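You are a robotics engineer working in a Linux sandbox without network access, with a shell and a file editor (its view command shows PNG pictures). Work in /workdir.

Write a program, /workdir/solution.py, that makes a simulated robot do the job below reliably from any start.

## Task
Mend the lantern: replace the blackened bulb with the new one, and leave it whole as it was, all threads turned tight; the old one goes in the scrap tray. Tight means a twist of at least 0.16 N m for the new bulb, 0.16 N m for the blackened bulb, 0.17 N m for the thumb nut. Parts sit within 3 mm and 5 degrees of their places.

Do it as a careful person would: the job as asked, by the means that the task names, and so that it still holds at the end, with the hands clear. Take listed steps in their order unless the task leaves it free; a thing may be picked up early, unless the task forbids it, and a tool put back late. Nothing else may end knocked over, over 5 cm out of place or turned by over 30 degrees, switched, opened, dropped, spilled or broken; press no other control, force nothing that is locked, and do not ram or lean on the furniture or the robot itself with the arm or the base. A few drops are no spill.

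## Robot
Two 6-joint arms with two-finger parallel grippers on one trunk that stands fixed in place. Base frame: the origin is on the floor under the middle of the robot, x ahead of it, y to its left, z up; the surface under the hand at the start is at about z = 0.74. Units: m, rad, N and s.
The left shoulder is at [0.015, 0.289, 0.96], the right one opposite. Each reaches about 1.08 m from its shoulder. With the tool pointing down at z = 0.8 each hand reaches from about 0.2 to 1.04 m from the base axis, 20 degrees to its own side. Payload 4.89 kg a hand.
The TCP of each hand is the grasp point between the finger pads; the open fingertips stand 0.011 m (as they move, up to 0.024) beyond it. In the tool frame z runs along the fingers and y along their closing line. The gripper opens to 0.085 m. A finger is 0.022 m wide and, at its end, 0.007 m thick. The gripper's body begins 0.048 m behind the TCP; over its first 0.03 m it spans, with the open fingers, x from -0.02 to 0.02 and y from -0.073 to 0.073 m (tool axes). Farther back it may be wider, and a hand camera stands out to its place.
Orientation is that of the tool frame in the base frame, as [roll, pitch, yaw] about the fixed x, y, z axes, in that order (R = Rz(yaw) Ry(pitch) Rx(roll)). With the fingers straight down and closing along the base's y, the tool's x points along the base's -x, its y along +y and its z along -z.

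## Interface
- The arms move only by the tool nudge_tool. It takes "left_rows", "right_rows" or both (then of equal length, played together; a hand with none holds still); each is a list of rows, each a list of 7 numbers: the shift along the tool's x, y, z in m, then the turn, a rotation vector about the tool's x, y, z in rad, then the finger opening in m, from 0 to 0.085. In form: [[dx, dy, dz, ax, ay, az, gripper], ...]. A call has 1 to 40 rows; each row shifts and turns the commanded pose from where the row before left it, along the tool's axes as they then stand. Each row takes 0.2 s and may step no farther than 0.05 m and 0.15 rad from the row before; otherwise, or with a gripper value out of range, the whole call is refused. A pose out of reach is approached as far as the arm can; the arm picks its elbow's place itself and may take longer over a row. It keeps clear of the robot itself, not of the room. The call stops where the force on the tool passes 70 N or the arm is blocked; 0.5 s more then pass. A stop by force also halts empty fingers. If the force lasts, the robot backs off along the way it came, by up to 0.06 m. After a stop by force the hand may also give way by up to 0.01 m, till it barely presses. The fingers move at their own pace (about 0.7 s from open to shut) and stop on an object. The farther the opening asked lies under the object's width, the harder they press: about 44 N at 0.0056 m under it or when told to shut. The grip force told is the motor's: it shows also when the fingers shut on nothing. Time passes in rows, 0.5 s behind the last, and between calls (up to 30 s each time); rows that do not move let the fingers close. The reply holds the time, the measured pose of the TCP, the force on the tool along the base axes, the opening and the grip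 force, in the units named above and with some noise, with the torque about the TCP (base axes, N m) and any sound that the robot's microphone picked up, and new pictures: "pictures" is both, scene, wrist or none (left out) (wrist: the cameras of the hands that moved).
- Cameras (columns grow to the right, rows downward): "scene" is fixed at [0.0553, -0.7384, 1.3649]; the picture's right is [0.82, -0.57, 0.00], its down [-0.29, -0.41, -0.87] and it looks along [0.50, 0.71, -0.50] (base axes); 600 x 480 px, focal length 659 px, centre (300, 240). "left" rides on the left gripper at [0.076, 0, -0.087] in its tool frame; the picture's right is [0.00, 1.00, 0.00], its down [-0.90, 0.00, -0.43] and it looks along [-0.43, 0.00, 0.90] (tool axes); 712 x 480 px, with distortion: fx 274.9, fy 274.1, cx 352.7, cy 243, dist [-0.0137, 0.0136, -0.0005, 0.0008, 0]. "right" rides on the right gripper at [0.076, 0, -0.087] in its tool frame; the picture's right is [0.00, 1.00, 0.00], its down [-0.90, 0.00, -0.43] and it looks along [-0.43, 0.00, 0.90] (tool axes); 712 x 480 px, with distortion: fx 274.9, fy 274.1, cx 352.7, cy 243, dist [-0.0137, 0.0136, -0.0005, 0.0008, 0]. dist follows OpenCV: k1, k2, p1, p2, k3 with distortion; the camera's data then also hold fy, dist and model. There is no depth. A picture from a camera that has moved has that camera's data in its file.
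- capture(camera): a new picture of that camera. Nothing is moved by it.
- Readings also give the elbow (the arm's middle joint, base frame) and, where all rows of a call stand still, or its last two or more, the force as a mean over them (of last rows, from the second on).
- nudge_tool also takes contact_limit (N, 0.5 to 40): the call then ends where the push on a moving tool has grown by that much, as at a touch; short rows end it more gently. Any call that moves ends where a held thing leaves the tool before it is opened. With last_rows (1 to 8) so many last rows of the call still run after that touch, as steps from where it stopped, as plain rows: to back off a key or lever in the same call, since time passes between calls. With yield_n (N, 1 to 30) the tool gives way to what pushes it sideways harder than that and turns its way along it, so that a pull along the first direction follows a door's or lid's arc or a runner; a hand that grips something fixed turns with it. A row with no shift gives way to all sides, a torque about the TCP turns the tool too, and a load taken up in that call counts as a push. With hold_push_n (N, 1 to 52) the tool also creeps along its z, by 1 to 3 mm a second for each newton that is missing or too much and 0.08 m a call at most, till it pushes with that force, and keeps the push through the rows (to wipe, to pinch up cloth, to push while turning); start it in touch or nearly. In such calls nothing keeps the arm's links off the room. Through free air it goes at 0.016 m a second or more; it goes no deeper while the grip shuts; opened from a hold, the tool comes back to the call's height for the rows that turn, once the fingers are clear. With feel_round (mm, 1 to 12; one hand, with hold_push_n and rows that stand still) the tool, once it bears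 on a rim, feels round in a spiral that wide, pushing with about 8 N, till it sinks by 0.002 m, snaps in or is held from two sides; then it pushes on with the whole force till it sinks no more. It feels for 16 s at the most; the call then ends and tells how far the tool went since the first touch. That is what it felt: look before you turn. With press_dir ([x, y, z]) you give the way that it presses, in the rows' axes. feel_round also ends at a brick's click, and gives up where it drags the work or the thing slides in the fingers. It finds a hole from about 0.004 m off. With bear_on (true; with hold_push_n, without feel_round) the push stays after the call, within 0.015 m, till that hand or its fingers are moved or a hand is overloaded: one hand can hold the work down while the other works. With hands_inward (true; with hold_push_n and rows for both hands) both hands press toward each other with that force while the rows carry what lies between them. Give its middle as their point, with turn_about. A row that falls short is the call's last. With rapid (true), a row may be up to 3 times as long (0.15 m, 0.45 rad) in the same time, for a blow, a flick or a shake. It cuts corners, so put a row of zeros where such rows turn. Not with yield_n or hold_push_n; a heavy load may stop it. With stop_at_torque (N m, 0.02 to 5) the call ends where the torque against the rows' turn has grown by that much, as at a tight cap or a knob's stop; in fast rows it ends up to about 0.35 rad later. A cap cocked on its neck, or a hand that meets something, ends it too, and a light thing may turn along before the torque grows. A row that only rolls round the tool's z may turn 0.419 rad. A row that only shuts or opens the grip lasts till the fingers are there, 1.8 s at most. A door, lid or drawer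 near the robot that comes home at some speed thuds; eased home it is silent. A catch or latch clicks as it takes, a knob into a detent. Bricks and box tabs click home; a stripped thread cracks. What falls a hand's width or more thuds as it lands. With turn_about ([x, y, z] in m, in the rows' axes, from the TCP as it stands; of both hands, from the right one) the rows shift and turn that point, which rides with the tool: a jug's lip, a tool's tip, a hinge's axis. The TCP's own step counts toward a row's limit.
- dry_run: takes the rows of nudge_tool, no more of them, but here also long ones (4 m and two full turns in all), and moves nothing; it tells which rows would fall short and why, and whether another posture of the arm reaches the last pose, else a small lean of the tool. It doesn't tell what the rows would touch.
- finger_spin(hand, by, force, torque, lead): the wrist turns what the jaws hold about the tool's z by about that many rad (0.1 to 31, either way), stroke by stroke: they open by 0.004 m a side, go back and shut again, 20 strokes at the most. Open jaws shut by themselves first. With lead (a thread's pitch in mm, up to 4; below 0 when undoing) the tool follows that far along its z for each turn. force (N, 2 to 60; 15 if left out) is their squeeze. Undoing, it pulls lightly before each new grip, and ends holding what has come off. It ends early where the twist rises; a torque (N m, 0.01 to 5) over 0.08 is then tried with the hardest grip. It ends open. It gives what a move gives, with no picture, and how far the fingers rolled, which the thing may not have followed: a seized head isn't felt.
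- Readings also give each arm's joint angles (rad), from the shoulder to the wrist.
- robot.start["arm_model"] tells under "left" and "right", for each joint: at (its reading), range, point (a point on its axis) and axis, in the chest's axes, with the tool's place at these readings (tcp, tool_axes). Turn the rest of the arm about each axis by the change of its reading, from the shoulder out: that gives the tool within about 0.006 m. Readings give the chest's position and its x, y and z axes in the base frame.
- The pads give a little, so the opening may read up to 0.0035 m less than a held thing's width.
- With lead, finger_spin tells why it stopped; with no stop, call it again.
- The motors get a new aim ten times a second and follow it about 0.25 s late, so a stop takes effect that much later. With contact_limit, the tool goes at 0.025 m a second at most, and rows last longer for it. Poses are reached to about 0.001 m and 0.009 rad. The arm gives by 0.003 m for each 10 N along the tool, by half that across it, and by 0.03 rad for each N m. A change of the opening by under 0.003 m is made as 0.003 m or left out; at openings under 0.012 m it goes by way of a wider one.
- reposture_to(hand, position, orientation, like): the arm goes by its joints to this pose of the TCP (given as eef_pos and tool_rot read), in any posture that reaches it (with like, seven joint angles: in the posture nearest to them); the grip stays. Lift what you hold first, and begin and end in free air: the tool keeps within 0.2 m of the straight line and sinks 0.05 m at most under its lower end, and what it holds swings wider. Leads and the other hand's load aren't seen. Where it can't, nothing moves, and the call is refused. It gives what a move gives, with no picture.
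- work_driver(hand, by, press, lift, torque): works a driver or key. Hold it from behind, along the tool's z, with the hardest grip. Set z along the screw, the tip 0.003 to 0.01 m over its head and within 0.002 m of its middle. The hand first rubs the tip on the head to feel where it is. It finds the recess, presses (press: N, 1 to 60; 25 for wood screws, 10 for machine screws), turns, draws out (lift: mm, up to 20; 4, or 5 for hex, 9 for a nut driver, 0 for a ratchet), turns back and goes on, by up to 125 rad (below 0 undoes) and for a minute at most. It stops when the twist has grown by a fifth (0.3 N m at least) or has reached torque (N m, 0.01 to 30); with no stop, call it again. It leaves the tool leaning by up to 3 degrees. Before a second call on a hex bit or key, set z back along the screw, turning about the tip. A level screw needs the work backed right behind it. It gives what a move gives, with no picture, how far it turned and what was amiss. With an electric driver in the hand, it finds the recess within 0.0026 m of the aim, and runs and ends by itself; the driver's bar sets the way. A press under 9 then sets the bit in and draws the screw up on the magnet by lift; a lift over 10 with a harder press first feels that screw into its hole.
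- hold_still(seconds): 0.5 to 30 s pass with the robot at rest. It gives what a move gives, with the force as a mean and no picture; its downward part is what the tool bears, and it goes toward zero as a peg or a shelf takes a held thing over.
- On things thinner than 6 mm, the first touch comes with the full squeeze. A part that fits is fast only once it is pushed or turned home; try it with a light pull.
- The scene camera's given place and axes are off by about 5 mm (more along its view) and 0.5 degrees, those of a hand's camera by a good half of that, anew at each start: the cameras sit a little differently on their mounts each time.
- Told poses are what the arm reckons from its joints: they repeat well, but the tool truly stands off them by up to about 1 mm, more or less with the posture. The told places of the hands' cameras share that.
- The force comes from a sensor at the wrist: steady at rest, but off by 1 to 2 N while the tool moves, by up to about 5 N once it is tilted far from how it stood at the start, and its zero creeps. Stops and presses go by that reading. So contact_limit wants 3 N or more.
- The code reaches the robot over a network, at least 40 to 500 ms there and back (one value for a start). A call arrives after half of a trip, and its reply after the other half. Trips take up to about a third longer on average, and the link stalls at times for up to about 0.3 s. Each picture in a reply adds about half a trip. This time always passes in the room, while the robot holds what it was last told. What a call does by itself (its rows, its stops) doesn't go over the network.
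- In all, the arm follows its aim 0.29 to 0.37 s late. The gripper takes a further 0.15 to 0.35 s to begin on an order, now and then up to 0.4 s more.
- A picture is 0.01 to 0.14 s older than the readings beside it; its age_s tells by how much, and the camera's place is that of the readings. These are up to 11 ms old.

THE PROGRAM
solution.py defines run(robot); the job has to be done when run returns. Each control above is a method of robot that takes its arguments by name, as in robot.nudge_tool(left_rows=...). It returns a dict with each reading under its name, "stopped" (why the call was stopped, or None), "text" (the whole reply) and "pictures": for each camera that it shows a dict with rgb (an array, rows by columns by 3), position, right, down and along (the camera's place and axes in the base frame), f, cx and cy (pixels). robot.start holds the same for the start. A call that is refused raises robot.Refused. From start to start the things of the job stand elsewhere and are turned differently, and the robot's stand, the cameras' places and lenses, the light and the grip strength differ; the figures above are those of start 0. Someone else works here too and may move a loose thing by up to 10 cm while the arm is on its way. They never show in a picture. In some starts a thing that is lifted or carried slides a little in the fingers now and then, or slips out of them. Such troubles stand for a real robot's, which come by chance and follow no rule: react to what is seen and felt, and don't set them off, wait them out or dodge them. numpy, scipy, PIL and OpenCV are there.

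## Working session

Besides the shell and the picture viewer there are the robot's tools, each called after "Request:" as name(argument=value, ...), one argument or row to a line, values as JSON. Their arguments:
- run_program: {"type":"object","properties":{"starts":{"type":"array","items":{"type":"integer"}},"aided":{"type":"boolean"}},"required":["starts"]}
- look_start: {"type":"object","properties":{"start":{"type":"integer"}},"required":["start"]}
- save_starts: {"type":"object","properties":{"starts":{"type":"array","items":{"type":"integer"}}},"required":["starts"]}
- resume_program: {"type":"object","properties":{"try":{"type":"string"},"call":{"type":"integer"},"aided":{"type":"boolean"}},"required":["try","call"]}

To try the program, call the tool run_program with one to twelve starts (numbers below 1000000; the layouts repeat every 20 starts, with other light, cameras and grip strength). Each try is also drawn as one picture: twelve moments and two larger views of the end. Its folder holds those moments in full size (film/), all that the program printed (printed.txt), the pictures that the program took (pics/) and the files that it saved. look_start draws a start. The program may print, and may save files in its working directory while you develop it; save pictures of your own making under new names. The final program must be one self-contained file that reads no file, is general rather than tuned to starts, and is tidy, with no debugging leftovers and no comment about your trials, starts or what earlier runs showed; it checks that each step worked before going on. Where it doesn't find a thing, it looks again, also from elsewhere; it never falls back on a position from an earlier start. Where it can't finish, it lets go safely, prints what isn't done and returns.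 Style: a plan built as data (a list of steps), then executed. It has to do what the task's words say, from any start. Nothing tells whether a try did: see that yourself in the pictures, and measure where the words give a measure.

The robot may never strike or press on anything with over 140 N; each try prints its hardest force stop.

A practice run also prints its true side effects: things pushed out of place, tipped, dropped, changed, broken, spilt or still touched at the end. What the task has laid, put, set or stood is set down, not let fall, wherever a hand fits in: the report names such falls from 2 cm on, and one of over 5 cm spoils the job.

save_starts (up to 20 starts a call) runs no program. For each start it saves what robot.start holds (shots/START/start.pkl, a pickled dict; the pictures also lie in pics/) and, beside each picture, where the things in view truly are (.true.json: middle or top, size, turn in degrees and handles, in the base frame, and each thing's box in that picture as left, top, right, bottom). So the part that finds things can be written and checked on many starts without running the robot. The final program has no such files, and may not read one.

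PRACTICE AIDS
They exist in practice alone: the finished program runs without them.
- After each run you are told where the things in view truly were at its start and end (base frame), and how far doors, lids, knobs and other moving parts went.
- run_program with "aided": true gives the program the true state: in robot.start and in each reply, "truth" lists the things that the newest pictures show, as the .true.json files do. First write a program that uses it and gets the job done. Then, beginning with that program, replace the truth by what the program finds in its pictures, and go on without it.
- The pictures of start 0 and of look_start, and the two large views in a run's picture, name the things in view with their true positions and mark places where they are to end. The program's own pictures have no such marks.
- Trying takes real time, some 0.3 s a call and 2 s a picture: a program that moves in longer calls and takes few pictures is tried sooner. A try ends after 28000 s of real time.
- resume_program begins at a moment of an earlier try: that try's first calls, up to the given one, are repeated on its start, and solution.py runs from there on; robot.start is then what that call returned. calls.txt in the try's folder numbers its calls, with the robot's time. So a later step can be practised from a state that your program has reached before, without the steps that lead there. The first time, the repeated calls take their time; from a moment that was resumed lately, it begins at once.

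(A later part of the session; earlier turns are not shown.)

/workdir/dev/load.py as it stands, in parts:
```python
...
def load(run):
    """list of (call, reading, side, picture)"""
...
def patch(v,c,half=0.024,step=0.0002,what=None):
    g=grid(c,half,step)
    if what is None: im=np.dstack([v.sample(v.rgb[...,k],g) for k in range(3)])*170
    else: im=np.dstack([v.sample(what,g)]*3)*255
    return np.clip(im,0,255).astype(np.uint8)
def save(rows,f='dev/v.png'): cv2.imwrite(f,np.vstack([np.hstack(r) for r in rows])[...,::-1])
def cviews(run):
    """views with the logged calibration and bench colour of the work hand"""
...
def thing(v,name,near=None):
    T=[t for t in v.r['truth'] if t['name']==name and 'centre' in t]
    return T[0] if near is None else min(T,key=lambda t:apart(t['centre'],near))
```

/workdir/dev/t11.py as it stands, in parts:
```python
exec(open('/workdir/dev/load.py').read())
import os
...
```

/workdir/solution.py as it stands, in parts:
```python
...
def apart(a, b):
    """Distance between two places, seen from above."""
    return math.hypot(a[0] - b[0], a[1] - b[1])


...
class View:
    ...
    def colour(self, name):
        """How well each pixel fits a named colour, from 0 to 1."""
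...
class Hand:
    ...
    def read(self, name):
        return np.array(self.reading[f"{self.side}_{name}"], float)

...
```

Request:
run_program(
  starts=[170,172,180,181,182,183,184,185,186,187],
  aided=true,
)

```text
start 170: the program ran to its end; ended at 1266 s after 651 calls; force stops 0; side effects: none; picture: runs/029_start170/film.png
truly, at the start (base frame, m): caged glass middle [0.613, 0.04, 0.824], turned -90.0 degrees; new bulb middle [0.494, 0.129, 0.781], turned -103.0 degrees; thumb nut middle [0.613, 0.102, 0.782], turned -90.0 degrees; thumb nut middle [0.613, -0.022, 0.782], turned -90.0 degrees; blackened bulb middle [0.613, 0.04, 0.807], turned -90.0 degrees; scrap tray top [0.65, -0.113, 0.744], turned -89.0 degrees; socket lid middle [0.722, 0.345, 0.794], turned to -0.0 degrees (shut 0.0, open 115.0); green bus bar middle [0.638, -0.255, 0.747], turned 0.0 degrees; brown bus bar middle [0.638, -0.295, 0.747], turned 0.0 degrees; green sample socket middle [0.718, 0.345, 0.768], turned -90.0 degrees; blue bus bar middle [0.638, -0.335, 0.747], turned 0.0 degrees; scrap tray middle [0.65, -0.113, 0.757], turned 91.0 degrees; strip gland middle [0.578, -0.387, 0.752], turned -180.0 degrees; brown mailer right inner wall middle [0.543, 0.367, 0.741], turned to 0.0 degrees (shut 90.0, open 0.0); brown mailer right wall top middle [0.543, 0.404, 0.741], turned to 0.0 degrees (shut 90.0, open 0.0); brown mailer right back ear middle [0.63, 0.456, 0.741], turned to 0.0 degrees (shut 90.0, open 0.0)
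truly, at the end (base frame, m): caged glass middle [0.614, 0.04, 0.824], turned -90.0 degrees; new bulb middle [0.613, 0.04, 0.807], turned 171.0 degrees; thumb nut middle [0.613, 0.102, 0.782], turned -89.0 degrees; thumb nut middle [0.613, -0.022, 0.782], turned 24.0 degrees; blackened bulb middle [0.65, -0.121, 0.763], turned -90.0 degrees; scrap tray top [0.65, -0.113, 0.744], turned -89.0 degrees; rocker switch middle [0.573, -0.52, 0.753], turned -90.0 degrees; bulb holder middle [0.488, 0.1, 0.75], turned -103.0 degrees; terminal block middle [0.573, -0.465, 0.747], turned -90.0 degrees; strip gland middle [0.578, -0.387, 0.752], turned -180.0 degrees; strip base middle [0.668, -0.535, 0.769], turned -90.0 degrees; scrap tray middle [0.65, -0.113, 0.757], turned 91.0 degrees; neutral bar middle [0.563, -0.925, 0.751], turned -90.0 degrees; blue bus bar middle [0.638, -0.335, 0.747], turned 0.0 degrees
truly, parts that move: socket lid turns from 0 (shut) to 115 (open) degrees: -0 at the start, -0 to -0 on the way, -0 at the end; brown mailer right inner wall turns from 90 (shut) to 0 (open) degrees: 0 at the start, 0 to 0 on the way, 0 at the end; brown mailer right wall top turns from 90 (shut) to 0 (open) degrees: 0 at the start, 0 to 0 on the way, 0 at the end; brown mailer right back ear turns from 90 (shut) to 0 (open) degrees: 0 at the start, 0 to 0 on the way, 0 at the end; brown mailer right outer wall turns from 90 (shut) to 0 (open) degrees: -0 at the start, -0 to -0 on the way, -0 at the end; brown mailer right lid wing turns from 90 (shut) to 0 (open) degrees: 0 at the start, 0 to 0 on the way, 0 at the end; brown mailer right front ear turns from 90 (shut) to 0 (open) degrees: -0 at the start, -0 to -0 on the way, -0 at the end
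Trying to put the blackened bulb in the tray: test drop
Trying to screw the new bulb in: test drop
The lantern is mended.

start 172: the program ran to its end; ended at 1437 s after 645 calls; force stops 0; side effects: none; picture: runs/029_start172/film.png
truly, at the start (base frame, m): caged glass middle [0.663, -0.01, 0.824], turned -90.0 degrees; new bulb middle [0.504, 0.033, 0.781], turned -83.0 degrees; thumb nut middle [0.663, 0.052, 0.782], turned -90.0 degrees; thumb nut middle [0.663, -0.072, 0.782], turned -90.0 degrees; blackened bulb middle [0.663, -0.01, 0.807], turned -90.0 degrees; scrap tray top [0.628, -0.18, 0.744], turned 90.0 degrees; scrap tray middle [0.628, -0.18, 0.757], turned -90.0 degrees; green bus bar middle [0.688, -0.305, 0.747], turned 0.0 degrees; brown bus bar middle [0.688, -0.345, 0.747], turned 0.0 degrees; blue bus bar middle [0.688, -0.385, 0.747], turned 0.0 degrees; strip gland middle [0.628, -0.437, 0.752], turned -180.0 degrees; bulb holder middle [0.508, 0.003, 0.75], turned -83.0 degrees; cartridge fuse middle [0.833, -0.36, 0.76], turned -90.0 degrees; terminal block middle [0.623, -0.515, 0.747], turned -90.0 degrees; fuse block middle [0.833, -0.36, 0.747], turned -90.0 degrees; brown mailer right inner wall middle [0.593, 0.317, 0.741], turned to 0.0 degrees (shut 90.0, open 0.0)
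truly, at the end (base frame, m): caged glass middle [0.664, -0.011, 0.824], turned -90.0 degrees; new bulb middle [0.663, -0.01, 0.807], turned -131.0 degrees; thumb nut middle [0.663, 0.052, 0.782], turned -56.0 degrees; thumb nut middle [0.663, -0.072, 0.782], turned 24.0 degrees; blackened bulb middle [0.638, -0.167, 0.763], turned 24.0 degrees; scrap tray top [0.628, -0.171, 0.744], turned 90.0 degrees; brown mailer left front ear middle [0.506, 0.634, 0.741], turned to -0.0 degrees (shut 90.0, open 0.0); brown mailer front wall middle [0.505, 0.52, 0.741], turned to 0.0 degrees (shut 90.0, open 0.0); brown mailer left outer wall middle [0.593, 0.648, 0.741], turned to -0.0 degrees (shut 90.0, open 0.0); brown mailer left wall top middle [0.593, 0.686, 0.741], turned to 0.0 degrees (shut 90.0, open 0.0); brown mailer left inner wall middle [0.593, 0.723, 0.741], turned to 0.0 degrees (shut 90.0, open 0.0); bulb holder middle [0.505, 0.004, 0.75], turned -85.0 degrees; brown mailer middle [0.593, 0.52, 0.741], turned -90.0 degrees; brown mailer right front ear middle [0.506, 0.406, 0.741], turned to -0.0 degrees (shut 90.0, open 0.0); scrap tray middle [0.628, -0.171, 0.757], turned -90.0 degrees; brown mailer left back ear middle [0.68, 0.634, 0.741], turned to 0.0 degrees (shut 90.0, open 0.0)
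truly, parts that move: brown mailer right inner wall turns from 90 (shut) to 0 (open) degrees: 0 at the start, 0 to 0 on the way, 0 at the end; brown mailer left front ear turns from 90 (shut) to 0 (open) degrees: -0 at the start, -0 to -0 on the way, -0 at the end; brown mailer front wall turns from 90 (shut) to 0 (open) degrees: 0 at the start, 0 to 0 on the way, 0 at the end; brown mailer left outer wall turns from 90 (shut) to 0 (open) degrees: -0 at the start, -0 to -0 on the way, -0 at the end; brown mailer left wall top turns from 90 (shut) to 0 (open) degrees: 0 at the start, 0 to 0 on the way, 0 at the end; brown mailer right front ear turns from 90 (shut) to 0 (open) degrees: -0 at the start, -0 to -0 on the way, -0 at the end; brown mailer left inner wall turns from 90 (shut) to 0 (open) degrees: 0 at the start, 0 to 0 on the way, 0 at the end; brown mailer right outer wall turns from 90 (shut) to 0 (open) degrees: -0 at the start, -0 to -0 on the way, -0 at the end
Trying to put the blackened bulb in the tray: test drop
Trying to screw the new bulb in: test drop
The lantern is mended.

start 180: the program ran to its end; ended at 1176 s after 641 calls; force stops 0; side effects: none; picture: runs/029_start180/film.png
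truly, at the start (base frame, m): caged glass middle [0.563, -0.06, 0.824], turned -90.0 degrees; new bulb middle [0.392, -0.011, 0.781], turned -73.0 degrees; thumb nut middle [0.563, 0.002, 0.782], turned -90.0 degrees; thumb nut middle [0.563, -0.122, 0.782], turned -90.0 degrees; blackened bulb middle [0.563, -0.06, 0.807], turned -90.0 degrees; scrap tray top [0.528, -0.23, 0.744], turned 90.0 degrees; socket lid middle [0.672, 0.245, 0.794], turned to -0.0 degrees (shut 0.0, open 115.0); green sample socket middle [0.668, 0.245, 0.768], turned -90.0 degrees; brown mailer right inner wall middle [0.493, 0.267, 0.741], turned to 0.0 degrees (shut 90.0, open 0.0); brown mailer right back ear middle [0.58, 0.356, 0.741], turned to 0.0 degrees (shut 90.0, open 0.0); brown mailer right wall top middle [0.493, 0.304, 0.741], turned to 0.0 degrees (shut 90.0, open 0.0); blue bus bar middle [0.588, -0.435, 0.747], turned 0.0 degrees; brown bus bar middle [0.588, -0.395, 0.747], turned 0.0 degrees; brown mailer right lid wing middle [0.668, 0.362, 0.741], turned to 0.0 degrees (shut 90.0, open 0.0); strip gland middle [0.528, -0.487, 0.752], turned -180.0 degrees; green bus bar middle [0.588, -0.355, 0.747], turned 0.0 degrees
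truly, at the end (base frame, m): caged glass middle [0.564, -0.06, 0.824], turned -90.0 degrees; new bulb middle [0.563, -0.06, 0.807], turned -180.0 degrees; thumb nut middle [0.563, 0.002, 0.782], turned -58.0 degrees; thumb nut middle [0.563, -0.122, 0.782], turned 24.0 degrees; blackened bulb middle [0.529, -0.231, 0.781], turned 84.0 degrees; scrap tray top [0.528, -0.23, 0.744], turned 90.0 degrees; brown mailer left front ear middle [0.406, 0.584, 0.741], turned to -0.0 degrees (shut 90.0, open 0.0); brown mailer left outer wall middle [0.493, 0.598, 0.741], turned to -0.0 degrees (shut 90.0, open 0.0); brown mailer left wall top middle [0.493, 0.636, 0.741], turned to 0.0 degrees (shut 90.0, open 0.0); brown mailer front wall middle [0.405, 0.47, 0.741], turned to 0.0 degrees (shut 90.0, open 0.0); brown mailer left inner wall middle [0.493, 0.673, 0.741], turned to 0.0 degrees (shut 90.0, open 0.0); brown mailer middle [0.493, 0.47, 0.741], turned -90.0 degrees; brown mailer left back ear middle [0.58, 0.584, 0.741], turned to 0.0 degrees (shut 90.0, open 0.0); bulb holder middle [0.401, -0.039, 0.75], turned -73.0 degrees; brown mailer back wall middle [0.582, 0.47, 0.741], turned to -0.0 degrees (shut 90.0, open 0.0); brown mailer right front ear middle [0.406, 0.356, 0.741], turned to -0.0 degrees (shut 90.0, open 0.0)
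truly, parts that move: socket lid turns from 0 (shut) to 115 (open) degrees: -0 at the start, -0 to -0 on the way, -0 at the end; brown mailer right inner wall turns from 90 (shut) to 0 (open) degrees: 0 at the start, 0 to 0 on the way, 0 at the end; brown mailer right back ear turns from 90 (shut) to 0 (open) degrees: 0 at the start, 0 to 0 on the way, 0 at the end; brown mailer right wall top turns from 90 (shut) to 0 (open) degrees: 0 at the start, 0 to 0 on the way, 0 at the end; brown mailer right lid wing turns from 90 (shut) to 0 (open) degrees: 0 at the start, 0 to 0 on the way, 0 at the end; brown mailer left front ear turns from 90 (shut) to 0 (open) degrees: -0 at the start, -0 to -0 on the way, -0 at the end; brown mailer front wall turns from 90 (shut) to 0 (open) degrees: 0 at the start, 0 to 0 on the way, 0 at the end; brown mailer left outer wall turns from 90 (shut) to 0 (open) degrees: -0 at the start, -0 to -0 on the way, -0 at the end
Trying to take the left nut off: test drop
Trying to take the right nut off: test drop
Trying to screw the right nut on: test drop
The lantern is mended.

start 181: the program ran to its end; ended at 728 s after 372 calls; force stops 0; side effects: none; picture: runs/029_start181/film.png
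truly, at the start (base frame, m): caged glass middle [0.713, 0.14, 0.824], turned -90.0 degrees; new bulb middle [0.608, 0.275, 0.781], turned -81.0 degrees; thumb nut middle [0.713, 0.202, 0.782], turned -90.0 degrees; thumb nut middle [0.713, 0.078, 0.782], turned -90.0 degrees; blackened bulb middle [0.713, 0.14, 0.807], turned -90.0 degrees; scrap tray top [0.678, -0.03, 0.744], turned 90.0 degrees; brown mailer right inner wall middle [0.643, 0.467, 0.741], turned to 0.0 degrees (shut 90.0, open 0.0); brown mailer right wall top middle [0.643, 0.504, 0.741], turned to 0.0 degrees (shut 90.0, open 0.0); bulb holder middle [0.613, 0.246, 0.75], turned -81.0 degrees; brown mailer right front ear middle [0.556, 0.556, 0.741], turned to -0.0 degrees (shut 90.0, open 0.0); brown mailer right outer wall middle [0.643, 0.542, 0.741], turned to -0.0 degrees (shut 90.0, open 0.0); socket lid middle [0.822, 0.445, 0.794], turned to -0.0 degrees (shut 0.0, open 115.0); brown mailer right back ear middle [0.73, 0.556, 0.741], turned to 0.0 degrees (shut 90.0, open 0.0); green sample socket middle [0.818, 0.445, 0.768], turned -90.0 degrees; brown mailer front wall middle [0.555, 0.67, 0.741], turned to 0.0 degrees (shut 90.0, open 0.0); scrap tray middle [0.678, -0.03, 0.757], turned -90.0 degrees
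truly, at the end (base frame, m): caged glass middle [0.713, 0.14, 0.824], turned -90.0 degrees; new bulb middle [0.608, 0.275, 0.781], turned -81.0 degrees; thumb nut middle [0.717, 0.247, 0.747], turned 52.0 degrees; thumb nut middle [0.731, -0.069, 0.756], turned 50.0 degrees; blackened bulb middle [0.713, 0.14, 0.807], turned -90.0 degrees; scrap tray top [0.682, -0.032, 0.744], turned 89.0 degrees; green bus bar middle [0.738, -0.155, 0.747], turned 0.0 degrees; brown bus bar middle [0.738, -0.195, 0.747], turned 0.0 degrees; blue bus bar middle [0.738, -0.235, 0.747], turned 0.0 degrees; scrap tray middle [0.682, -0.032, 0.757], turned -91.0 degrees; strip gland middle [0.678, -0.287, 0.752], turned -180.0 degrees; cartridge fuse middle [0.883, -0.21, 0.76], turned -90.0 degrees; terminal block middle [0.673, -0.365, 0.747], turned -90.0 degrees; fuse block middle [0.883, -0.21, 0.747], turned -90.0 degrees; rocker switch middle [0.673, -0.42, 0.753], turned -90.0 degrees; strip base middle [0.768, -0.435, 0.769], turned -90.0 degrees
truly, parts that move: brown mailer right inner wall turns from 90 (shut) to 0 (open) degrees: 0 at the start, 0 to 0 on the way, 0 at the end; brown mailer right wall top turns from 90 (shut) to 0 (open) degrees: 0 at the start, 0 to 0 on the way, 0 at the end; brown mailer right front ear turns from 90 (shut) to 0 (open) degrees: -0 at the start, -0 to -0 on the way, -0 at the end; brown mailer right outer wall turns from 90 (shut) to 0 (open) degrees: -0 at the start, -0 to -0 on the way, -0 at the end; socket lid turns from 0 (shut) to 115 (open) degrees: -0 at the start, -0 to -0 on the way, -0 at the end; brown mailer right back ear turns from 90 (shut) to 0 (open) degrees: 0 at the start, 0 to 0 on the way, 0 at the end; brown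 mailer front wall turns from 90 (shut) to 0 (open) degrees: 0 at the start, 0 to 0 on the way, 0 at the end; brown mailer right lid wing turns from 90 (shut) to 0 (open) degrees: 0 at the start, 0 to 0 on the way, 0 at the end
Trying to take the left nut off: test drop
Trying to take the right nut off: test drop
Trying to take the right nut off: the thumb nut is nowhere to be seen
Trying to take the right nut off: the thumb nut is nowhere to be seen
Trying to take the right nut off: the thumb nut is nowhere to be seen
Trying to take the right nut off: the thumb nut is nowhere to be seen
Trying to take the right nut off: the thumb nut is nowhere to be seen
Trying to take the right nut off: the thumb nut is nowhere to be seen
Trying to take the right nut off: the thumb nut is nowhere to be seen
Not done: take the right nut off; take the cage off; put the blackened bulb in the tray; see that the blackened bulb is in the tray; screw the new bulb in; put the cage on; screw the left nut on; screw the right nut on; see that the blackened bulb is still in the tray; draw the hand clear

start 182: the program ran to its end; ended at 1811 s after 798 calls; force stops 0; side effects: cl scrap was pushed out of place; picture: runs/029_start182/film.png
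truly, at the start (base frame, m): caged glass middle [0.663, 0.04, 0.824], turned -90.0 degrees; new bulb middle [0.567, 0.17, 0.781], turned -95.0 degrees; thumb nut middle [0.663, 0.102, 0.782], turned -90.0 degrees; thumb nut middle [0.663, -0.022, 0.782], turned -90.0 degrees; blackened bulb middle [0.663, 0.04, 0.807], turned -90.0 degrees; scrap tray top [0.648, -0.106, 0.744], turned 84.0 degrees; green bus bar middle [0.688, -0.255, 0.747], turned 0.0 degrees; strip gland middle [0.628, -0.387, 0.752], turned -180.0 degrees; brown bus bar middle [0.688, -0.295, 0.747], turned 0.0 degrees; blue bus bar middle [0.688, -0.335, 0.747], turned 0.0 degrees; scrap tray middle [0.648, -0.106, 0.757], turned -96.0 degrees; terminal block middle [0.623, -0.465, 0.747], turned -90.0 degrees; bulb holder middle [0.565, 0.14, 0.75], turned -95.0 degrees; brown mailer right inner wall middle [0.593, 0.367, 0.741], turned to 0.0 degrees (shut 90.0, open 0.0); rocker switch middle [0.623, -0.52, 0.753], turned -90.0 degrees; cartridge fuse middle [0.833, -0.31, 0.76], turned -90.0 degrees
truly, at the end (base frame, m): caged glass middle [0.664, 0.04, 0.824], turned 90.0 degrees; new bulb middle [0.663, 0.04, 0.807], turned 158.0 degrees; thumb nut middle [0.534, -0.14, 0.747], turned -132.0 degrees; blackened bulb middle [0.655, -0.159, 0.781], turned 83.0 degrees; scrap tray top [0.654, -0.16, 0.744], turned 114.0 degrees; scrap tray middle [0.654, -0.16, 0.757], turned -66.0 degrees; green bus bar middle [0.688, -0.255, 0.747], turned 0.0 degrees; brown bus bar middle [0.688, -0.295, 0.747], turned 0.0 degrees; blue bus bar middle [0.688, -0.335, 0.747], turned 0.0 degrees; strip gland middle [0.628, -0.387, 0.752], turned -180.0 degrees; rocker switch middle [0.623, -0.52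, 0.753], turned -90.0 degrees; cartridge fuse middle [0.833, -0.31, 0.76], turned -90.0 degrees; terminal block middle [0.623, -0.465, 0.747], turned -90.0 degrees; fuse block middle [0.833, -0.31, 0.747], turned -90.0 degrees; strip base middle [0.718, -0.535, 0.769], turned -90.0 degrees; bulb holder middle [0.565, 0.14, 0.75], turned -95.0 degrees
truly, parts that move: brown mailer right inner wall turns from 90 (shut) to 0 (open) degrees: 0 at the start, 0 to 0 on the way, 0 at the end; brown mailer left front ear turns from 90 (shut) to 0 (open) degrees: -0 at the start, -0 to -0 on the way, -0 at the end; brown mailer front wall turns from 90 (shut) to 0 (open) degrees: 0 at the start, 0 to 0 on the way, 0 at the end; brown mailer left outer wall turns from 90 (shut) to 0 (open) degrees: -0 at the start, -0 to -0 on the way, -0 at the end; brown mailer right front ear turns from 90 (shut) to 0 (open) degrees: -0 at the start, -0 to -0 on the way, -0 at the end; brown mailer left wall top turns from 90 (shut) to 0 (open) degrees: 0 at the start, 0 to 0 on the way, 0 at the end; brown mailer left inner wall turns from 90 (shut) to 0 (open) degrees: 0 at the start, 0 to 0 on the way, 0 at the end; brown mailer right outer wall turns from 90 (shut) to 0 (open) degrees: -0 at the start, -0 to -0 on the way, -0 at the end
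Trying to take the cage off: test drop
Trying to put the cage on: test drop
Trying to put the cage on: the hand met something at the cage
Trying to put the cage on: the hand met something at the cage
Trying to put the cage on: the hand met something at the cage
Trying to screw the left nut on: the thumb nut is nowhere to be seen
Trying to screw the left nut on: the thumb nut is nowhere to be seen
Trying to screw the left nut on: the thumb nut is nowhere to be seen
Trying to screw the left nut on: the thumb nut is nowhere to be seen
Trying to screw the left nut on: the thumb nut is nowhere to be seen
Trying to screw the left nut on: the thumb nut is nowhere to be seen
Trying to screw the left nut on: the thumb nut is nowhere to be seen
Trying to screw the left nut on: the thumb nut is nowhere to be seen
Not done: screw the left nut on; screw the right nut on; see that the blackened bulb is still in the tray; draw the hand clear

start 183: the program ran to its end; ended at 1387 s after 732 calls; force stops 0; side effects: none; picture: runs/029_start183/film.png
truly, at the start (base frame, m): caged glass middle [0.613, -0.06, 0.824], turned -90.0 degrees; new bulb middle [0.479, 0.027, 0.781], turned -80.0 degrees; thumb nut middle [0.613, 0.002, 0.782], turned -90.0 degrees; thumb nut middle [0.613, -0.122, 0.782], turned -90.0 degrees; blackened bulb middle [0.613, -0.06, 0.807], turned -90.0 degrees; scrap tray top [0.578, -0.23, 0.744], turned 90.0 degrees; scrap tray middle [0.578, -0.23, 0.757], turned -90.0 degrees; brown mailer right inner wall middle [0.543, 0.267, 0.741], turned to 0.0 degrees (shut 90.0, open 0.0); socket lid middle [0.722, 0.245, 0.794], turned to -0.0 degrees (shut 0.0, open 115.0); brown mailer right wall top middle [0.543, 0.304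, 0.741], turned to 0.0 degrees (shut 90.0, open 0.0); brown mailer right outer wall middle [0.543, 0.342, 0.741], turned to -0.0 degrees (shut 90.0, open 0.0); green sample socket middle [0.718, 0.245, 0.768], turned -90.0 degrees; green bus bar middle [0.638, -0.355, 0.747], turned 0.0 degrees; brown mailer right front ear middle [0.456, 0.356, 0.741], turned to -0.0 degrees (shut 90.0, open 0.0); brown mailer right back ear middle [0.63, 0.356, 0.741], turned to 0.0 degrees (shut 90.0, open 0.0); brown bus bar middle [0.638, -0.395, 0.747], turned 0.0 degrees
truly, at the end (base frame, m): caged glass middle [0.613, -0.061, 0.824], turned -90.0 degrees; new bulb middle [0.613, -0.06, 0.807], turned 174.0 degrees; thumb nut middle [0.613, 0.002, 0.782], turned -54.0 degrees; thumb nut middle [0.533, -0.265, 0.758], turned 129.0 degrees; blackened bulb middle [0.598, -0.245, 0.764], turned 74.0 degrees; scrap tray top [0.579, -0.231, 0.744], turned 90.0 degrees; brown mailer left front ear middle [0.456, 0.584, 0.741], turned to -0.0 degrees (shut 90.0, open 0.0); brown bus bar middle [0.638, -0.395, 0.747], turned 0.0 degrees; green bus bar middle [0.638, -0.355, 0.747], turned 0.0 degrees; blue bus bar middle [0.638, -0.435, 0.747], turned 0.0 degrees; strip gland middle [0.578, -0.487, 0.752], turned -180.0 degrees; brown mailer front wall middle [0.455, 0.47, 0.741], turned to 0.0 degrees (shut 90.0, open 0.0); brown mailer left outer wall middle [0.543, 0.598, 0.741], turned to -0.0 degrees (shut 90.0, open 0.0); brown mailer left wall top middle [0.543, 0.636, 0.741], turned to 0.0 degrees (shut 90.0, open 0.0); scrap tray middle [0.579, -0.231, 0.757], turned -90.0 degrees; brown mailer left inner wall middle [0.543, 0.673, 0.741], turned to 0.0 degrees (shut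 90.0, open 0.0)
truly, parts that move: brown mailer right inner wall turns from 90 (shut) to 0 (open) degrees: 0 at the start, 0 to 0 on the way, 0 at the end; socket lid turns from 0 (shut) to 115 (open) degrees: -0 at the start, -0 to -0 on the way, -0 at the end; brown mailer right wall top turns from 90 (shut) to 0 (open) degrees: 0 at the start, 0 to 0 on the way, 0 at the end; brown mailer right outer wall turns from 90 (shut) to 0 (open) degrees: -0 at the start, -0 to -0 on the way, -0 at the end; brown mailer right front ear turns from 90 (shut) to 0 (open) degrees: -0 at the start, -0 to -0 on the way, -0 at the end; brown mailer right back ear turns from 90 (shut) to 0 (open) degrees: 0 at the start, 0 to 0 on the way, 0 at the end; brown mailer left front ear turns from 90 (shut) to 0 (open) degrees: -0 at the start, -0 to -0 on the way, -0 at the end; brown mailer left wall top turns from 90 (shut) to 0 (open) degrees: 0 at the start, 0 to 0 on the way, 0 at the end
Trying to take the left nut off: test drop
Trying to take the right nut off: test drop
Trying to screw the right nut on: test drop
Trying to screw the right nut on: the thumb nut is nowhere to be seen
Trying to screw the right nut on: the thumb nut is nowhere to be seen
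Trying to screw the right nut on: the thumb nut is nowhere to be seen
Trying to screw the right nut on: the thumb nut is nowhere to be seen
Trying to screw the right nut on: the thumb nut is nowhere to be seen
Trying to screw the right nut on: the thumb nut is nowhere to be seen
Trying to screw the right nut on: the thumb nut is nowhere to be seen
Not done: screw the right nut on; see that the blackened bulb is still in the tray; draw the hand clear

start 184: the program ran to its end; ended at 1354 s after 731 calls; force stops 0; side effects: none; picture: runs/029_start184/film.png
truly, at the start (base frame, m): caged glass middle [0.613, 0.04, 0.824], turned -90.0 degrees; new bulb middle [0.441, 0.047, 0.781], turned -103.0 degrees; thumb nut middle [0.613, 0.102, 0.782], turned -90.0 degrees; thumb nut middle [0.613, -0.022, 0.782], turned -90.0 degrees; blackened bulb middle [0.613, 0.04, 0.807], turned -90.0 degrees; scrap tray top [0.578, -0.13, 0.744], turned 90.0 degrees; scrap tray middle [0.578, -0.13, 0.757], turned -90.0 degrees; green bus bar middle [0.638, -0.255, 0.747], turned 0.0 degrees; brown bus bar middle [0.638, -0.295, 0.747], turned 0.0 degrees; socket lid middle [0.722, 0.345, 0.794], turned to -0.0 degrees (shut 0.0, open 115.0); brown mailer right inner wall middle [0.543, 0.367, 0.741], turned to 0.0 degrees (shut 90.0, open 0.0); blue bus bar middle [0.638, -0.335, 0.747], turned 0.0 degrees; lantern leaflet middle [0.779, 0.055, 0.873], turned -87.0 degrees; bulb holder middle [0.434, 0.018, 0.75], turned -103.0 degrees; brown mailer right wall top middle [0.543, 0.404, 0.741], turned to 0.0 degrees (shut 90.0, open 0.0); green sample socket middle [0.718, 0.345, 0.768], turned -90.0 degrees
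truly, at the end (base frame, m): caged glass middle [0.613, 0.041, 0.824], turned -90.0 degrees; new bulb middle [0.613, 0.04, 0.807], turned 149.0 degrees; thumb nut middle [0.613, 0.102, 0.782], turned -43.0 degrees; thumb nut middle [0.613, -0.022, 0.782], turned 64.0 degrees; blackened bulb middle [0.578, -0.13, 0.781], turned 83.0 degrees; scrap tray top [0.578, -0.13, 0.744], turned 90.0 degrees; rocker switch middle [0.573, -0.52, 0.753], turned -90.0 degrees; terminal block middle [0.573, -0.465, 0.747], turned -90.0 degrees; bulb holder middle [0.434, 0.018, 0.75], turned -103.0 degrees; lantern leaflet middle [0.779, 0.055, 0.873], turned -87.0 degrees; strip gland middle [0.578, -0.387, 0.752], turned -180.0 degrees; strip base middle [0.668, -0.535, 0.769], turned -90.0 degrees; scrap tray middle [0.578, -0.13, 0.757], turned -90.0 degrees; neutral bar middle [0.563, -0.925, 0.751], turned -90.0 degrees; blue bus bar middle [0.638, -0.335, 0.747], turned 0.0 degrees
truly, parts that move: socket lid turns from 0 (shut) to 115 (open) degrees: -0 at the start, -0 to -0 on the way, -0 at the end; brown mailer right inner wall turns from 90 (shut) to 0 (open) degrees: 0 at the start, 0 to 0 on the way, 0 at the end; brown mailer right wall top turns from 90 (shut) to 0 (open) degrees: 0 at the start, 0 to 0 on the way, 0 at the end; brown mailer right outer wall turns from 90 (shut) to 0 (open) degrees: -0 at the start, -0 to -0 on the way, -0 at the end; brown mailer right back ear turns from 90 (shut) to 0 (open) degrees: 0 at the start, 0 to 0 on the way, 0 at the end; brown mailer right lid wing turns from 90 (shut) to 0 (open) degrees: 0 at the start, 0 to 0 on the way, 0 at the end; brown mailer right front ear turns from 90 (shut) to 0 (open) degrees: -0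 at the start, -0 to -0 on the way, -0 at the end
Trying to take the cage off: test drop
Trying to screw the left nut on: test drop
Trying to screw the right nut on: the nut is not where it was
Trying to screw the right nut on: test drop
The lantern is mended.

start 185: the program ran to its end; ended at 1254 s after 673 calls; force stops 0; side effects: none; picture: runs/029_start185/film.png
truly, at the start (base frame, m): caged glass middle [0.613, 0.09, 0.824], turned -90.0 degrees; new bulb middle [0.496, 0.166, 0.781], turned -125.0 degrees; thumb nut middle [0.613, 0.152, 0.782], turned -90.0 degrees; thumb nut middle [0.613, 0.028, 0.782], turned -90.0 degrees; blackened bulb middle [0.613, 0.09, 0.807], turned -90.0 degrees; scrap tray top [0.578, -0.08, 0.744], turned 90.0 degrees; socket lid middle [0.722, 0.395, 0.794], turned to -0.0 degrees (shut 0.0, open 115.0); scrap tray middle [0.578, -0.08, 0.757], turned -90.0 degrees; green sample socket middle [0.718, 0.395, 0.768], turned -90.0 degrees; brown mailer right back ear middle [0.63, 0.506, 0.741], turned to 0.0 degrees (shut 90.0, open 0.0); brown mailer right wall top middle [0.543, 0.454, 0.741], turned to 0.0 degrees (shut 90.0, open 0.0); green bus bar middle [0.638, -0.205, 0.747], turned 0.0 degrees; brown mailer right inner wall middle [0.543, 0.417, 0.741], turned to 0.0 degrees (shut 90.0, open 0.0); brown mailer right outer wall middle [0.543, 0.492, 0.741], turned to -0.0 degrees (shut 90.0, open 0.0); brown bus bar middle [0.638, -0.245, 0.747], turned 0.0 degrees; brown mailer right lid wing middle [0.718, 0.512, 0.741], turned to 0.0 degrees (shut 90.0, open 0.0)
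truly, at the end (base frame, m): caged glass middle [0.614, 0.09, 0.824], turned -90.0 degrees; new bulb middle [0.613, 0.09, 0.807], turned 129.0 degrees; thumb nut middle [0.613, 0.152, 0.782], turned -41.0 degrees; thumb nut middle [0.613, 0.028, 0.782], turned -29.0 degrees; blackened bulb middle [0.578, -0.08, 0.781], turned 84.0 degrees; scrap tray top [0.578, -0.08, 0.744], turned 90.0 degrees; rocker switch middle [0.573, -0.47, 0.753], turned -90.0 degrees; bulb holder middle [0.479, 0.141, 0.75], turned -125.0 degrees; terminal block middle [0.573, -0.415, 0.747], turned -90.0 degrees; scrap tray middle [0.578, -0.08, 0.757], turned -90.0 degrees; strip gland middle [0.578, -0.337, 0.752], turned -180.0 degrees; strip base middle [0.668, -0.485, 0.769], turned -90.0 degrees; lantern leaflet middle [0.808, 0.086, 0.873], turned -89.0 degrees; neutral bar middle [0.563, -0.875, 0.751], turned -90.0 degrees; blue bus bar middle [0.638, -0.285, 0.747], turned 0.0 degrees
truly, parts that move: socket lid turns from 0 (shut) to 115 (open) degrees: -0 at the start, -0 to -0 on the way, -0 at the end; brown mailer right back ear turns from 90 (shut) to 0 (open) degrees: 0 at the start, 0 to 0 on the way, 0 at the end; brown mailer right wall top turns from 90 (shut) to 0 (open) degrees: 0 at the start, 0 to 0 on the way, 0 at the end; brown mailer right inner wall turns from 90 (shut) to 0 (open) degrees: 0 at the start, 0 to 0 on the way, 0 at the end; brown mailer right outer wall turns from 90 (shut) to 0 (open) degrees: -0 at the start, -0 to -0 on the way, -0 at the end; brown mailer right lid wing turns from 90 (shut) to 0 (open) degrees: 0 at the start, 0 to 0 on the way, 0 at the end; brown mailer right front ear turns from 90 (shut) to 0 (open) degrees: -0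 at the start, -0 to -0 on the way, -0 at the end; brown mailer back wall turns from 90 (shut) to 0 (open) degrees: -0 at the start, -0 to -0 on the way, -0 at the end
Trying to take the left nut off: test drop
Trying to take the right nut off: test drop
Trying to take the cage off: stopped in row 2 (left hand): the held thing left the tool; the commanded pose is now the measured one
Trying to screw the left nut on: the nut is not where it was
Trying to screw the left nut on: test drop
The lantern is mended.

start 186: the program ran to its end; ended at 1442 s after 725 calls; force stops 0; side effects: none; picture: runs/029_start186/film.png
truly, at the start (base frame, m): caged glass middle [0.613, 0.04, 0.824], turned -90.0 degrees; new bulb middle [0.465, 0.1, 0.781], turned -57.0 degrees; thumb nut middle [0.613, 0.102, 0.782], turned -90.0 degrees; thumb nut middle [0.613, -0.022, 0.782], turned -90.0 degrees; blackened bulb middle [0.613, 0.04, 0.807], turned -90.0 degrees; scrap tray top [0.578, -0.13, 0.744], turned 90.0 degrees; socket lid middle [0.722, 0.345, 0.794], turned to -0.0 degrees (shut 0.0, open 115.0); brown mailer right inner wall middle [0.543, 0.367, 0.741], turned to 0.0 degrees (shut 90.0, open 0.0); green bus bar middle [0.638, -0.255, 0.747], turned 0.0 degrees; brown bus bar middle [0.638, -0.295, 0.747], turned 0.0 degrees; green sample socket middle [0.718, 0.345, 0.768], turned -90.0 degrees; brown mailer right wall top middle [0.543, 0.404, 0.741], turned to 0.0 degrees (shut 90.0, open 0.0); blue bus bar middle [0.638, -0.335, 0.747], turned 0.0 degrees; scrap tray middle [0.578, -0.13, 0.757], turned -90.0 degrees; strip gland middle [0.578, -0.387, 0.752], turned -180.0 degrees; brown mailer right outer wall middle [0.543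, 0.442, 0.741], turned to -0.0 degrees (shut 90.0, open 0.0)
truly, at the end (base frame, m): caged glass middle [0.613, 0.041, 0.824], turned -89.0 degrees; new bulb middle [0.613, 0.04, 0.807], turned -103.0 degrees; thumb nut middle [0.613, 0.102, 0.782], turned -87.0 degrees; thumb nut middle [0.613, -0.022, 0.782], turned -48.0 degrees; blackened bulb middle [0.579, -0.13, 0.781], turned 84.0 degrees; scrap tray top [0.578, -0.13, 0.744], turned 90.0 degrees; rocker switch middle [0.573, -0.52, 0.753], turned -90.0 degrees; bulb holder middle [0.481, 0.075, 0.75], turned -57.0 degrees; terminal block middle [0.573, -0.465, 0.747], turned -90.0 degrees; scrap tray middle [0.578, -0.13, 0.757], turned -90.0 degrees; strip gland middle [0.578, -0.387, 0.752], turned -180.0 degrees; strip base middle [0.668, -0.535, 0.769], turned -90.0 degrees; neutral bar middle [0.563, -0.925, 0.751], turned -90.0 degrees; blue bus bar middle [0.638, -0.335, 0.747], turned 0.0 degrees
truly, parts that move: socket lid turns from 0 (shut) to 115 (open) degrees: -0 at the start, -0 to -0 on the way, -0 at the end; brown mailer right inner wall turns from 90 (shut) to 0 (open) degrees: 0 at the start, 0 to 0 on the way, 0 at the end; brown mailer right wall top turns from 90 (shut) to 0 (open) degrees: 0 at the start, 0 to 0 on the way, 0 at the end; brown mailer right outer wall turns from 90 (shut) to 0 (open) degrees: -0 at the start, -0 to -0 on the way, -0 at the end; brown mailer left front ear turns from 90 (shut) to 0 (open) degrees: -0 at the start, -0 to -0 on the way, -0 at the end; brown mailer front wall turns from 90 (shut) to 0 (open) degrees: 0 at the start, 0 to 0 on the way, 0 at the end; brown mailer left outer wall turns from 90 (shut) to 0 (open) degrees: -0 at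 the start, -0 to -0 on the way, -0 at the end; brown mailer left wall top turns from 90 (shut) to 0 (open) degrees: 0 at the start, 0 to 0 on the way, 0 at the end
Trying to take the left nut off: test drop
Trying to put the cage on: test drop
Trying to screw the left nut on: test drop
The lantern is mended.

start 187: the program ran to its end; ended at 1434 s after 718 calls; force stops 0; side effects: none; picture: runs/029_start187/film.png
truly, at the start (base frame, m): caged glass middle [0.563, 0.09, 0.824], turned -90.0 degrees; new bulb middle [0.466, 0.097, 0.781], turned -102.0 degrees; thumb nut middle [0.563, 0.152, 0.782], turned -90.0 degrees; thumb nut middle [0.563, 0.028, 0.782], turned -90.0 degrees; blackened bulb middle [0.563, 0.09, 0.807], turned -90.0 degrees; scrap tray top [0.6, -0.062, 0.744], turned -80.0 degrees; socket lid middle [0.672, 0.395, 0.794], turned to -0.0 degrees (shut 0.0, open 115.0); green sample socket middle [0.668, 0.395, 0.768], turned -90.0 degrees; lantern leaflet middle [0.812, 0.121, 0.873], turned -93.0 degrees; brown mailer right lid wing middle [0.668, 0.512, 0.741], turned to 0.0 degrees (shut 90.0, open 0.0); green bus bar middle [0.588, -0.205, 0.747], turned 0.0 degrees; brown mailer right inner wall middle [0.493, 0.417, 0.741], turned to 0.0 degrees (shut 90.0, open 0.0); brown mailer right back ear middle [0.58, 0.506, 0.741], turned to 0.0 degrees (shut 90.0, open 0.0); brown bus bar middle [0.588, -0.245, 0.747], turned 0.0 degrees; scrap tray middle [0.6, -0.062, 0.757], turned 100.0 degrees; brown mailer right wall top middle [0.493, 0.454, 0.741], turned to 0.0 degrees (shut 90.0, open 0.0)
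truly, at the end (base frame, m): caged glass middle [0.563, 0.089, 0.824], turned -90.0 degrees; new bulb middle [0.563, 0.09, 0.807], turned 149.0 degrees; thumb nut middle [0.563, 0.152, 0.782], turned 160.0 degrees; thumb nut middle [0.563, 0.028, 0.782], turned 24.0 degrees; blackened bulb middle [0.6, -0.062, 0.781], turned 83.0 degrees; scrap tray top [0.6, -0.062, 0.744], turned -80.0 degrees; rocker switch middle [0.523, -0.47, 0.753], turned -90.0 degrees; terminal block middle [0.523, -0.415, 0.747], turned -90.0 degrees; bulb holder middle [0.459, 0.068, 0.75], turned -102.0 degrees; strip base middle [0.618, -0.485, 0.769], turned -90.0 degrees; strip gland middle [0.528, -0.337, 0.752], turned -180.0 degrees; scrap tray middle [0.6, -0.062, 0.757], turned 100.0 degrees; strip hood middle [0.733, -0.485, 0.759], turned -90.0 degrees; neutral bar middle [0.513, -0.875, 0.751], turned -90.0 degrees; blue bus bar middle [0.588, -0.285, 0.747], turned 0.0 degrees; lantern leaflet middle [0.812, 0.121, 0.873], turned -93.0 degrees
truly, parts that move: socket lid turns from 0 (shut) to 115 (open) degrees: -0 at the start, -0 to -0 on the way, -0 at the end; brown mailer right lid wing turns from 90 (shut) to 0 (open) degrees: 0 at the start, 0 to 0 on the way, 0 at the end; brown mailer right inner wall turns from 90 (shut) to 0 (open) degrees: 0 at the start, 0 to 0 on the way, 0 at the end; brown mailer right back ear turns from 90 (shut) to 0 (open) degrees: 0 at the start, 0 to 0 on the way, 0 at the end; brown mailer right wall top turns from 90 (shut) to 0 (open) degrees: 0 at the start, 0 to 0 on the way, 0 at the end; brown mailer right outer wall turns from 90 (shut) to 0 (open) degrees: -0 at the start, -0 to -0 on the way, -0 at the end; brown mailer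 right front ear turns from 90 (shut) to 0 (open) degrees: -0 at the start, -0 to -0 on the way, -0 at the end
Trying to take the left nut off: test drop
Trying to take the cage off: test drop
Trying to screw the left nut on: test drop
Trying to screw the left nut on: stopped in row 2 (left hand): the held thing left the tool; the commanded pose is now the measured one
The lantern is mended.
```

```bash
cd /workdir; cp dev/v3/solution.py solution.py
for s in 181 183 182; do echo == $s; grep -n "^# \(DROP\|spot\|open spot\|pose\|grip\|stands\)" runs/029_start$s/log.txt | cut -c1-170 | head -$([ $s = 182 ] && echo 32 || echo 16); done
cat > dev/t13.py <<'EOF'
exec(open('/workdir/dev/load.py').read())
rows=[]
for run,c in (('029_start181',[0.731,-0.069,0.756]),('029_start183',[0.533,-0.265,0.758]),('029_start182',[0.534,-0.14,0.747])):
    V=cviews(run); c=np.array(c); vs=sorted(list(V.values())[-12:],key=lambda v:apart(v.eye,c))[:2]
    print(run,thing(vs[0],'thumb nut',c),[round(apart(v.eye,c),3) for v in vs])
    rows.append([patch(v,c,0.075,0.0005,w) for v in vs for w in (None,v.colour('brass'))])
save(rows)
EOF
python dev/t13.py
```

```text
== 181
35:# spot cage [0.5813 0.0919] 0.0
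36:# spot thumb nut [0.7133 0.2759] -0.26
106:# DROP at [714. 247. 861.]
125:# pose [717.35   246.4563 749.75  ] 0.74 0 -180 [0.9461 0.9299 0.8806 0.9118]
131:# stands thumb nut [-0.2789  0.0286 14.    ]
135:# spot cage [0.5813 0.0959] 0.0
136:# spot thumb nut [ 0.5733 -0.0281] 0.0
206:# DROP at [590. -15. 860.]
== 183
35:# spot cage [ 0.4728 -0.1358] -1.05
36:# spot thumb nut [0.5928 0.0762] 0.0
107:# DROP at [593.  76. 802.]
126:# pose [594.0438  76.0563 749.75  ] 0.74 0 -180 [0.9483 0.8794 0.8786 0.9376]
132:# stands thumb nut [-0.0879 -0.073  14.    ]
136:# spot cage [ 0.4728 -0.1358] -1.05
137:# spot thumb nut [0.5368 0.0842] 0.0
206:# DROP at [ 612. -123.  928.]
227:# pose [ 569.6    -156.6812  744.25  ] 0.74 180 -180 [0.9637 0.9418 0.9273 0.7985]
229:# grip (np.float64(0.012461742758875835), Grip(position=array([ 0.5696, -0.1631,  0.7665]), yaw=np.float64(1.5707963267948966), pitch=-0.3490658503988659, turn=1.3962
234:# open spot [ 0.4488 -0.2598  0.74  ] 1.5708 0.0106
257:# pose [ 452.239  -280.2827  752.    ] 0.74 90 -90 [0.8477 0.8397 0.8154 0.8473]
259:# grip (np.float64(0.005353442480235943), Grip(position=array([ 0.4522, -0.2867,  0.7696]), yaw=np.float64(1.5707963267948966), pitch=np.float64(-0.3490658503988659),
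264:# open spot [ 0.4488 -0.2598  0.74  ] 1.5708 0.0037
285:# pose [ 448.589  -274.2952  749.75  ] 0.74 0 -180 [0.9025 0.8758 0.8756 0.9353]
291:# stands thumb nut [-0.3015 -0.125  14.    ]
== 182
35:# spot cage [ 0.5389 -0.0161] 0.0
36:# spot thumb nut [0.6629 0.1759] -0.26
114:# stands thumb nut [ 0.1548 -0.1531 14.    ]
118:# spot cage [ 0.5389 -0.0161] 0.0
119:# spot thumb nut [ 0.5349 -0.1401] 0.26
197:# stands thumb nut [-0.252  -0.0298 14.    ]
206:# spot cage [ 0.5389 -0.0161] 0.0
217:# DROP at [556.  -8. 982.]
240:# pose [589.8    -12.325  776.1367] 0.74 95 -5 [0.8657 0.8535 0.8241 0.8581]
242:# grip (np.float64(0.05054872611143103), Grip(position=array([ 0.5898, -0.0123,  0.7799]), yaw=np.float64(-0.08726646259971638), pitch=-0.0, turn=0.0, opening=0.085))
247:# open spot [0.6549 0.2719 0.74  ] -1.5708 0.0022
266:# pose [654.9808 271.4494 776.1367] 0.74 95 -90 [0.8895 0.8816 0.8569]
268:# grip (np.float64(0.00471238898038469), Grip(position=array([0.655 , 0.2702, 0.7797]), yaw=np.float64(1.5707963267948966), pitch=np.float64(-0.3490658503988659), tur
273:# open spot [0.6549 0.2719 0.74  ] 1.5708 -0.0124
294:# pose [652.7808 280.2494 782.    ] 0.74 0 -180 [0.7866 0.8032 0.8943 0.7948]
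298:# stands cage [ 1.2232 -0.5409  2.5   ]
348:# spot new bulb [0.5349 0.2479] 0.0
359:# pose [567.0163 169.8786 791.5   ] 0.74 0 -180 [0.9711 0.7787 0.7659 0.7177]
363:# stands new bulb [ 0.3094  0.1676 55.3284]
427:# stands cage [0.0675 0.0528 2.5   ]
435:# DROP at [660. 119. 981.]
462:# pose [664.75  159.375 794.547] 0.74 25 -100 [0.7581 0.8599 0.8154 0.7887]
496:# pose [665.65  158.625 794.547] 0.74 25 -100 [0.7559 0.8502 0.8097 0.7936]
530:# pose [663.8   157.875 794.547] 0.74 25 -100 [0.8413 0.823  0.802 ]
564:# pose [664.7   159.05  794.547] 0.74 25 -100 [0.7439 0.8566 0.8039 0.7899]
578:# open spot [ 0.5229 -0.0281  0.74  ] -1.5708 -0.0103
597:# pose [525.4558 -29.1006 782.    ] 0.74 0 -180 [0.7967 0.8694 0.8412 0.8571]
601:# stands cage [-0.6099 -1.3469  2.5   ]
636:# stands thumb nut None
647:# pose [668.3606 192.7525 752.    ] 0.74 90 -95 [0.7939 0.8363 0.7403 0.8414]
649:# grip (np.float64(0.023424252125269034), Grip(position=array([0.6684, 0.1928, 0.7708]), yaw=np.float64(1.4835298641951802), pitch=-0.0, turn=0.0, opening=0.041999999
654:# open spot [0.5349 0.2719 0.74  ] -1.0472 -0.0272
029_start181 {'name': 'thumb nut', 'centre': [0.731, -0.069, 0.756], 'size': [0.025, 0.024, 0.014], 'yaw': 50.0, 'tilt': 90, 'foot_top_z': [0.739, 0.773]} [0.112, 0.128]
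029_start183 {'name': 'thumb nut', 'centre': [0.533, -0.265, 0.758], 'size': [0.025, 0.024, 0.014], 'yaw': 129.0, 'tilt': 131, 'foot_top_z': [0.741, 0.774]} [0.045, 0.088]
029_start182 {'name': 'thumb nut', 'centre': [0.534, -0.14, 0.747], 'size': [0.025, 0.024, 0.014], 'yaw': -132.0, 'tilt': 0, 'foot_top_z': [0.74, 0.754]} [0.05, 0.08]
```

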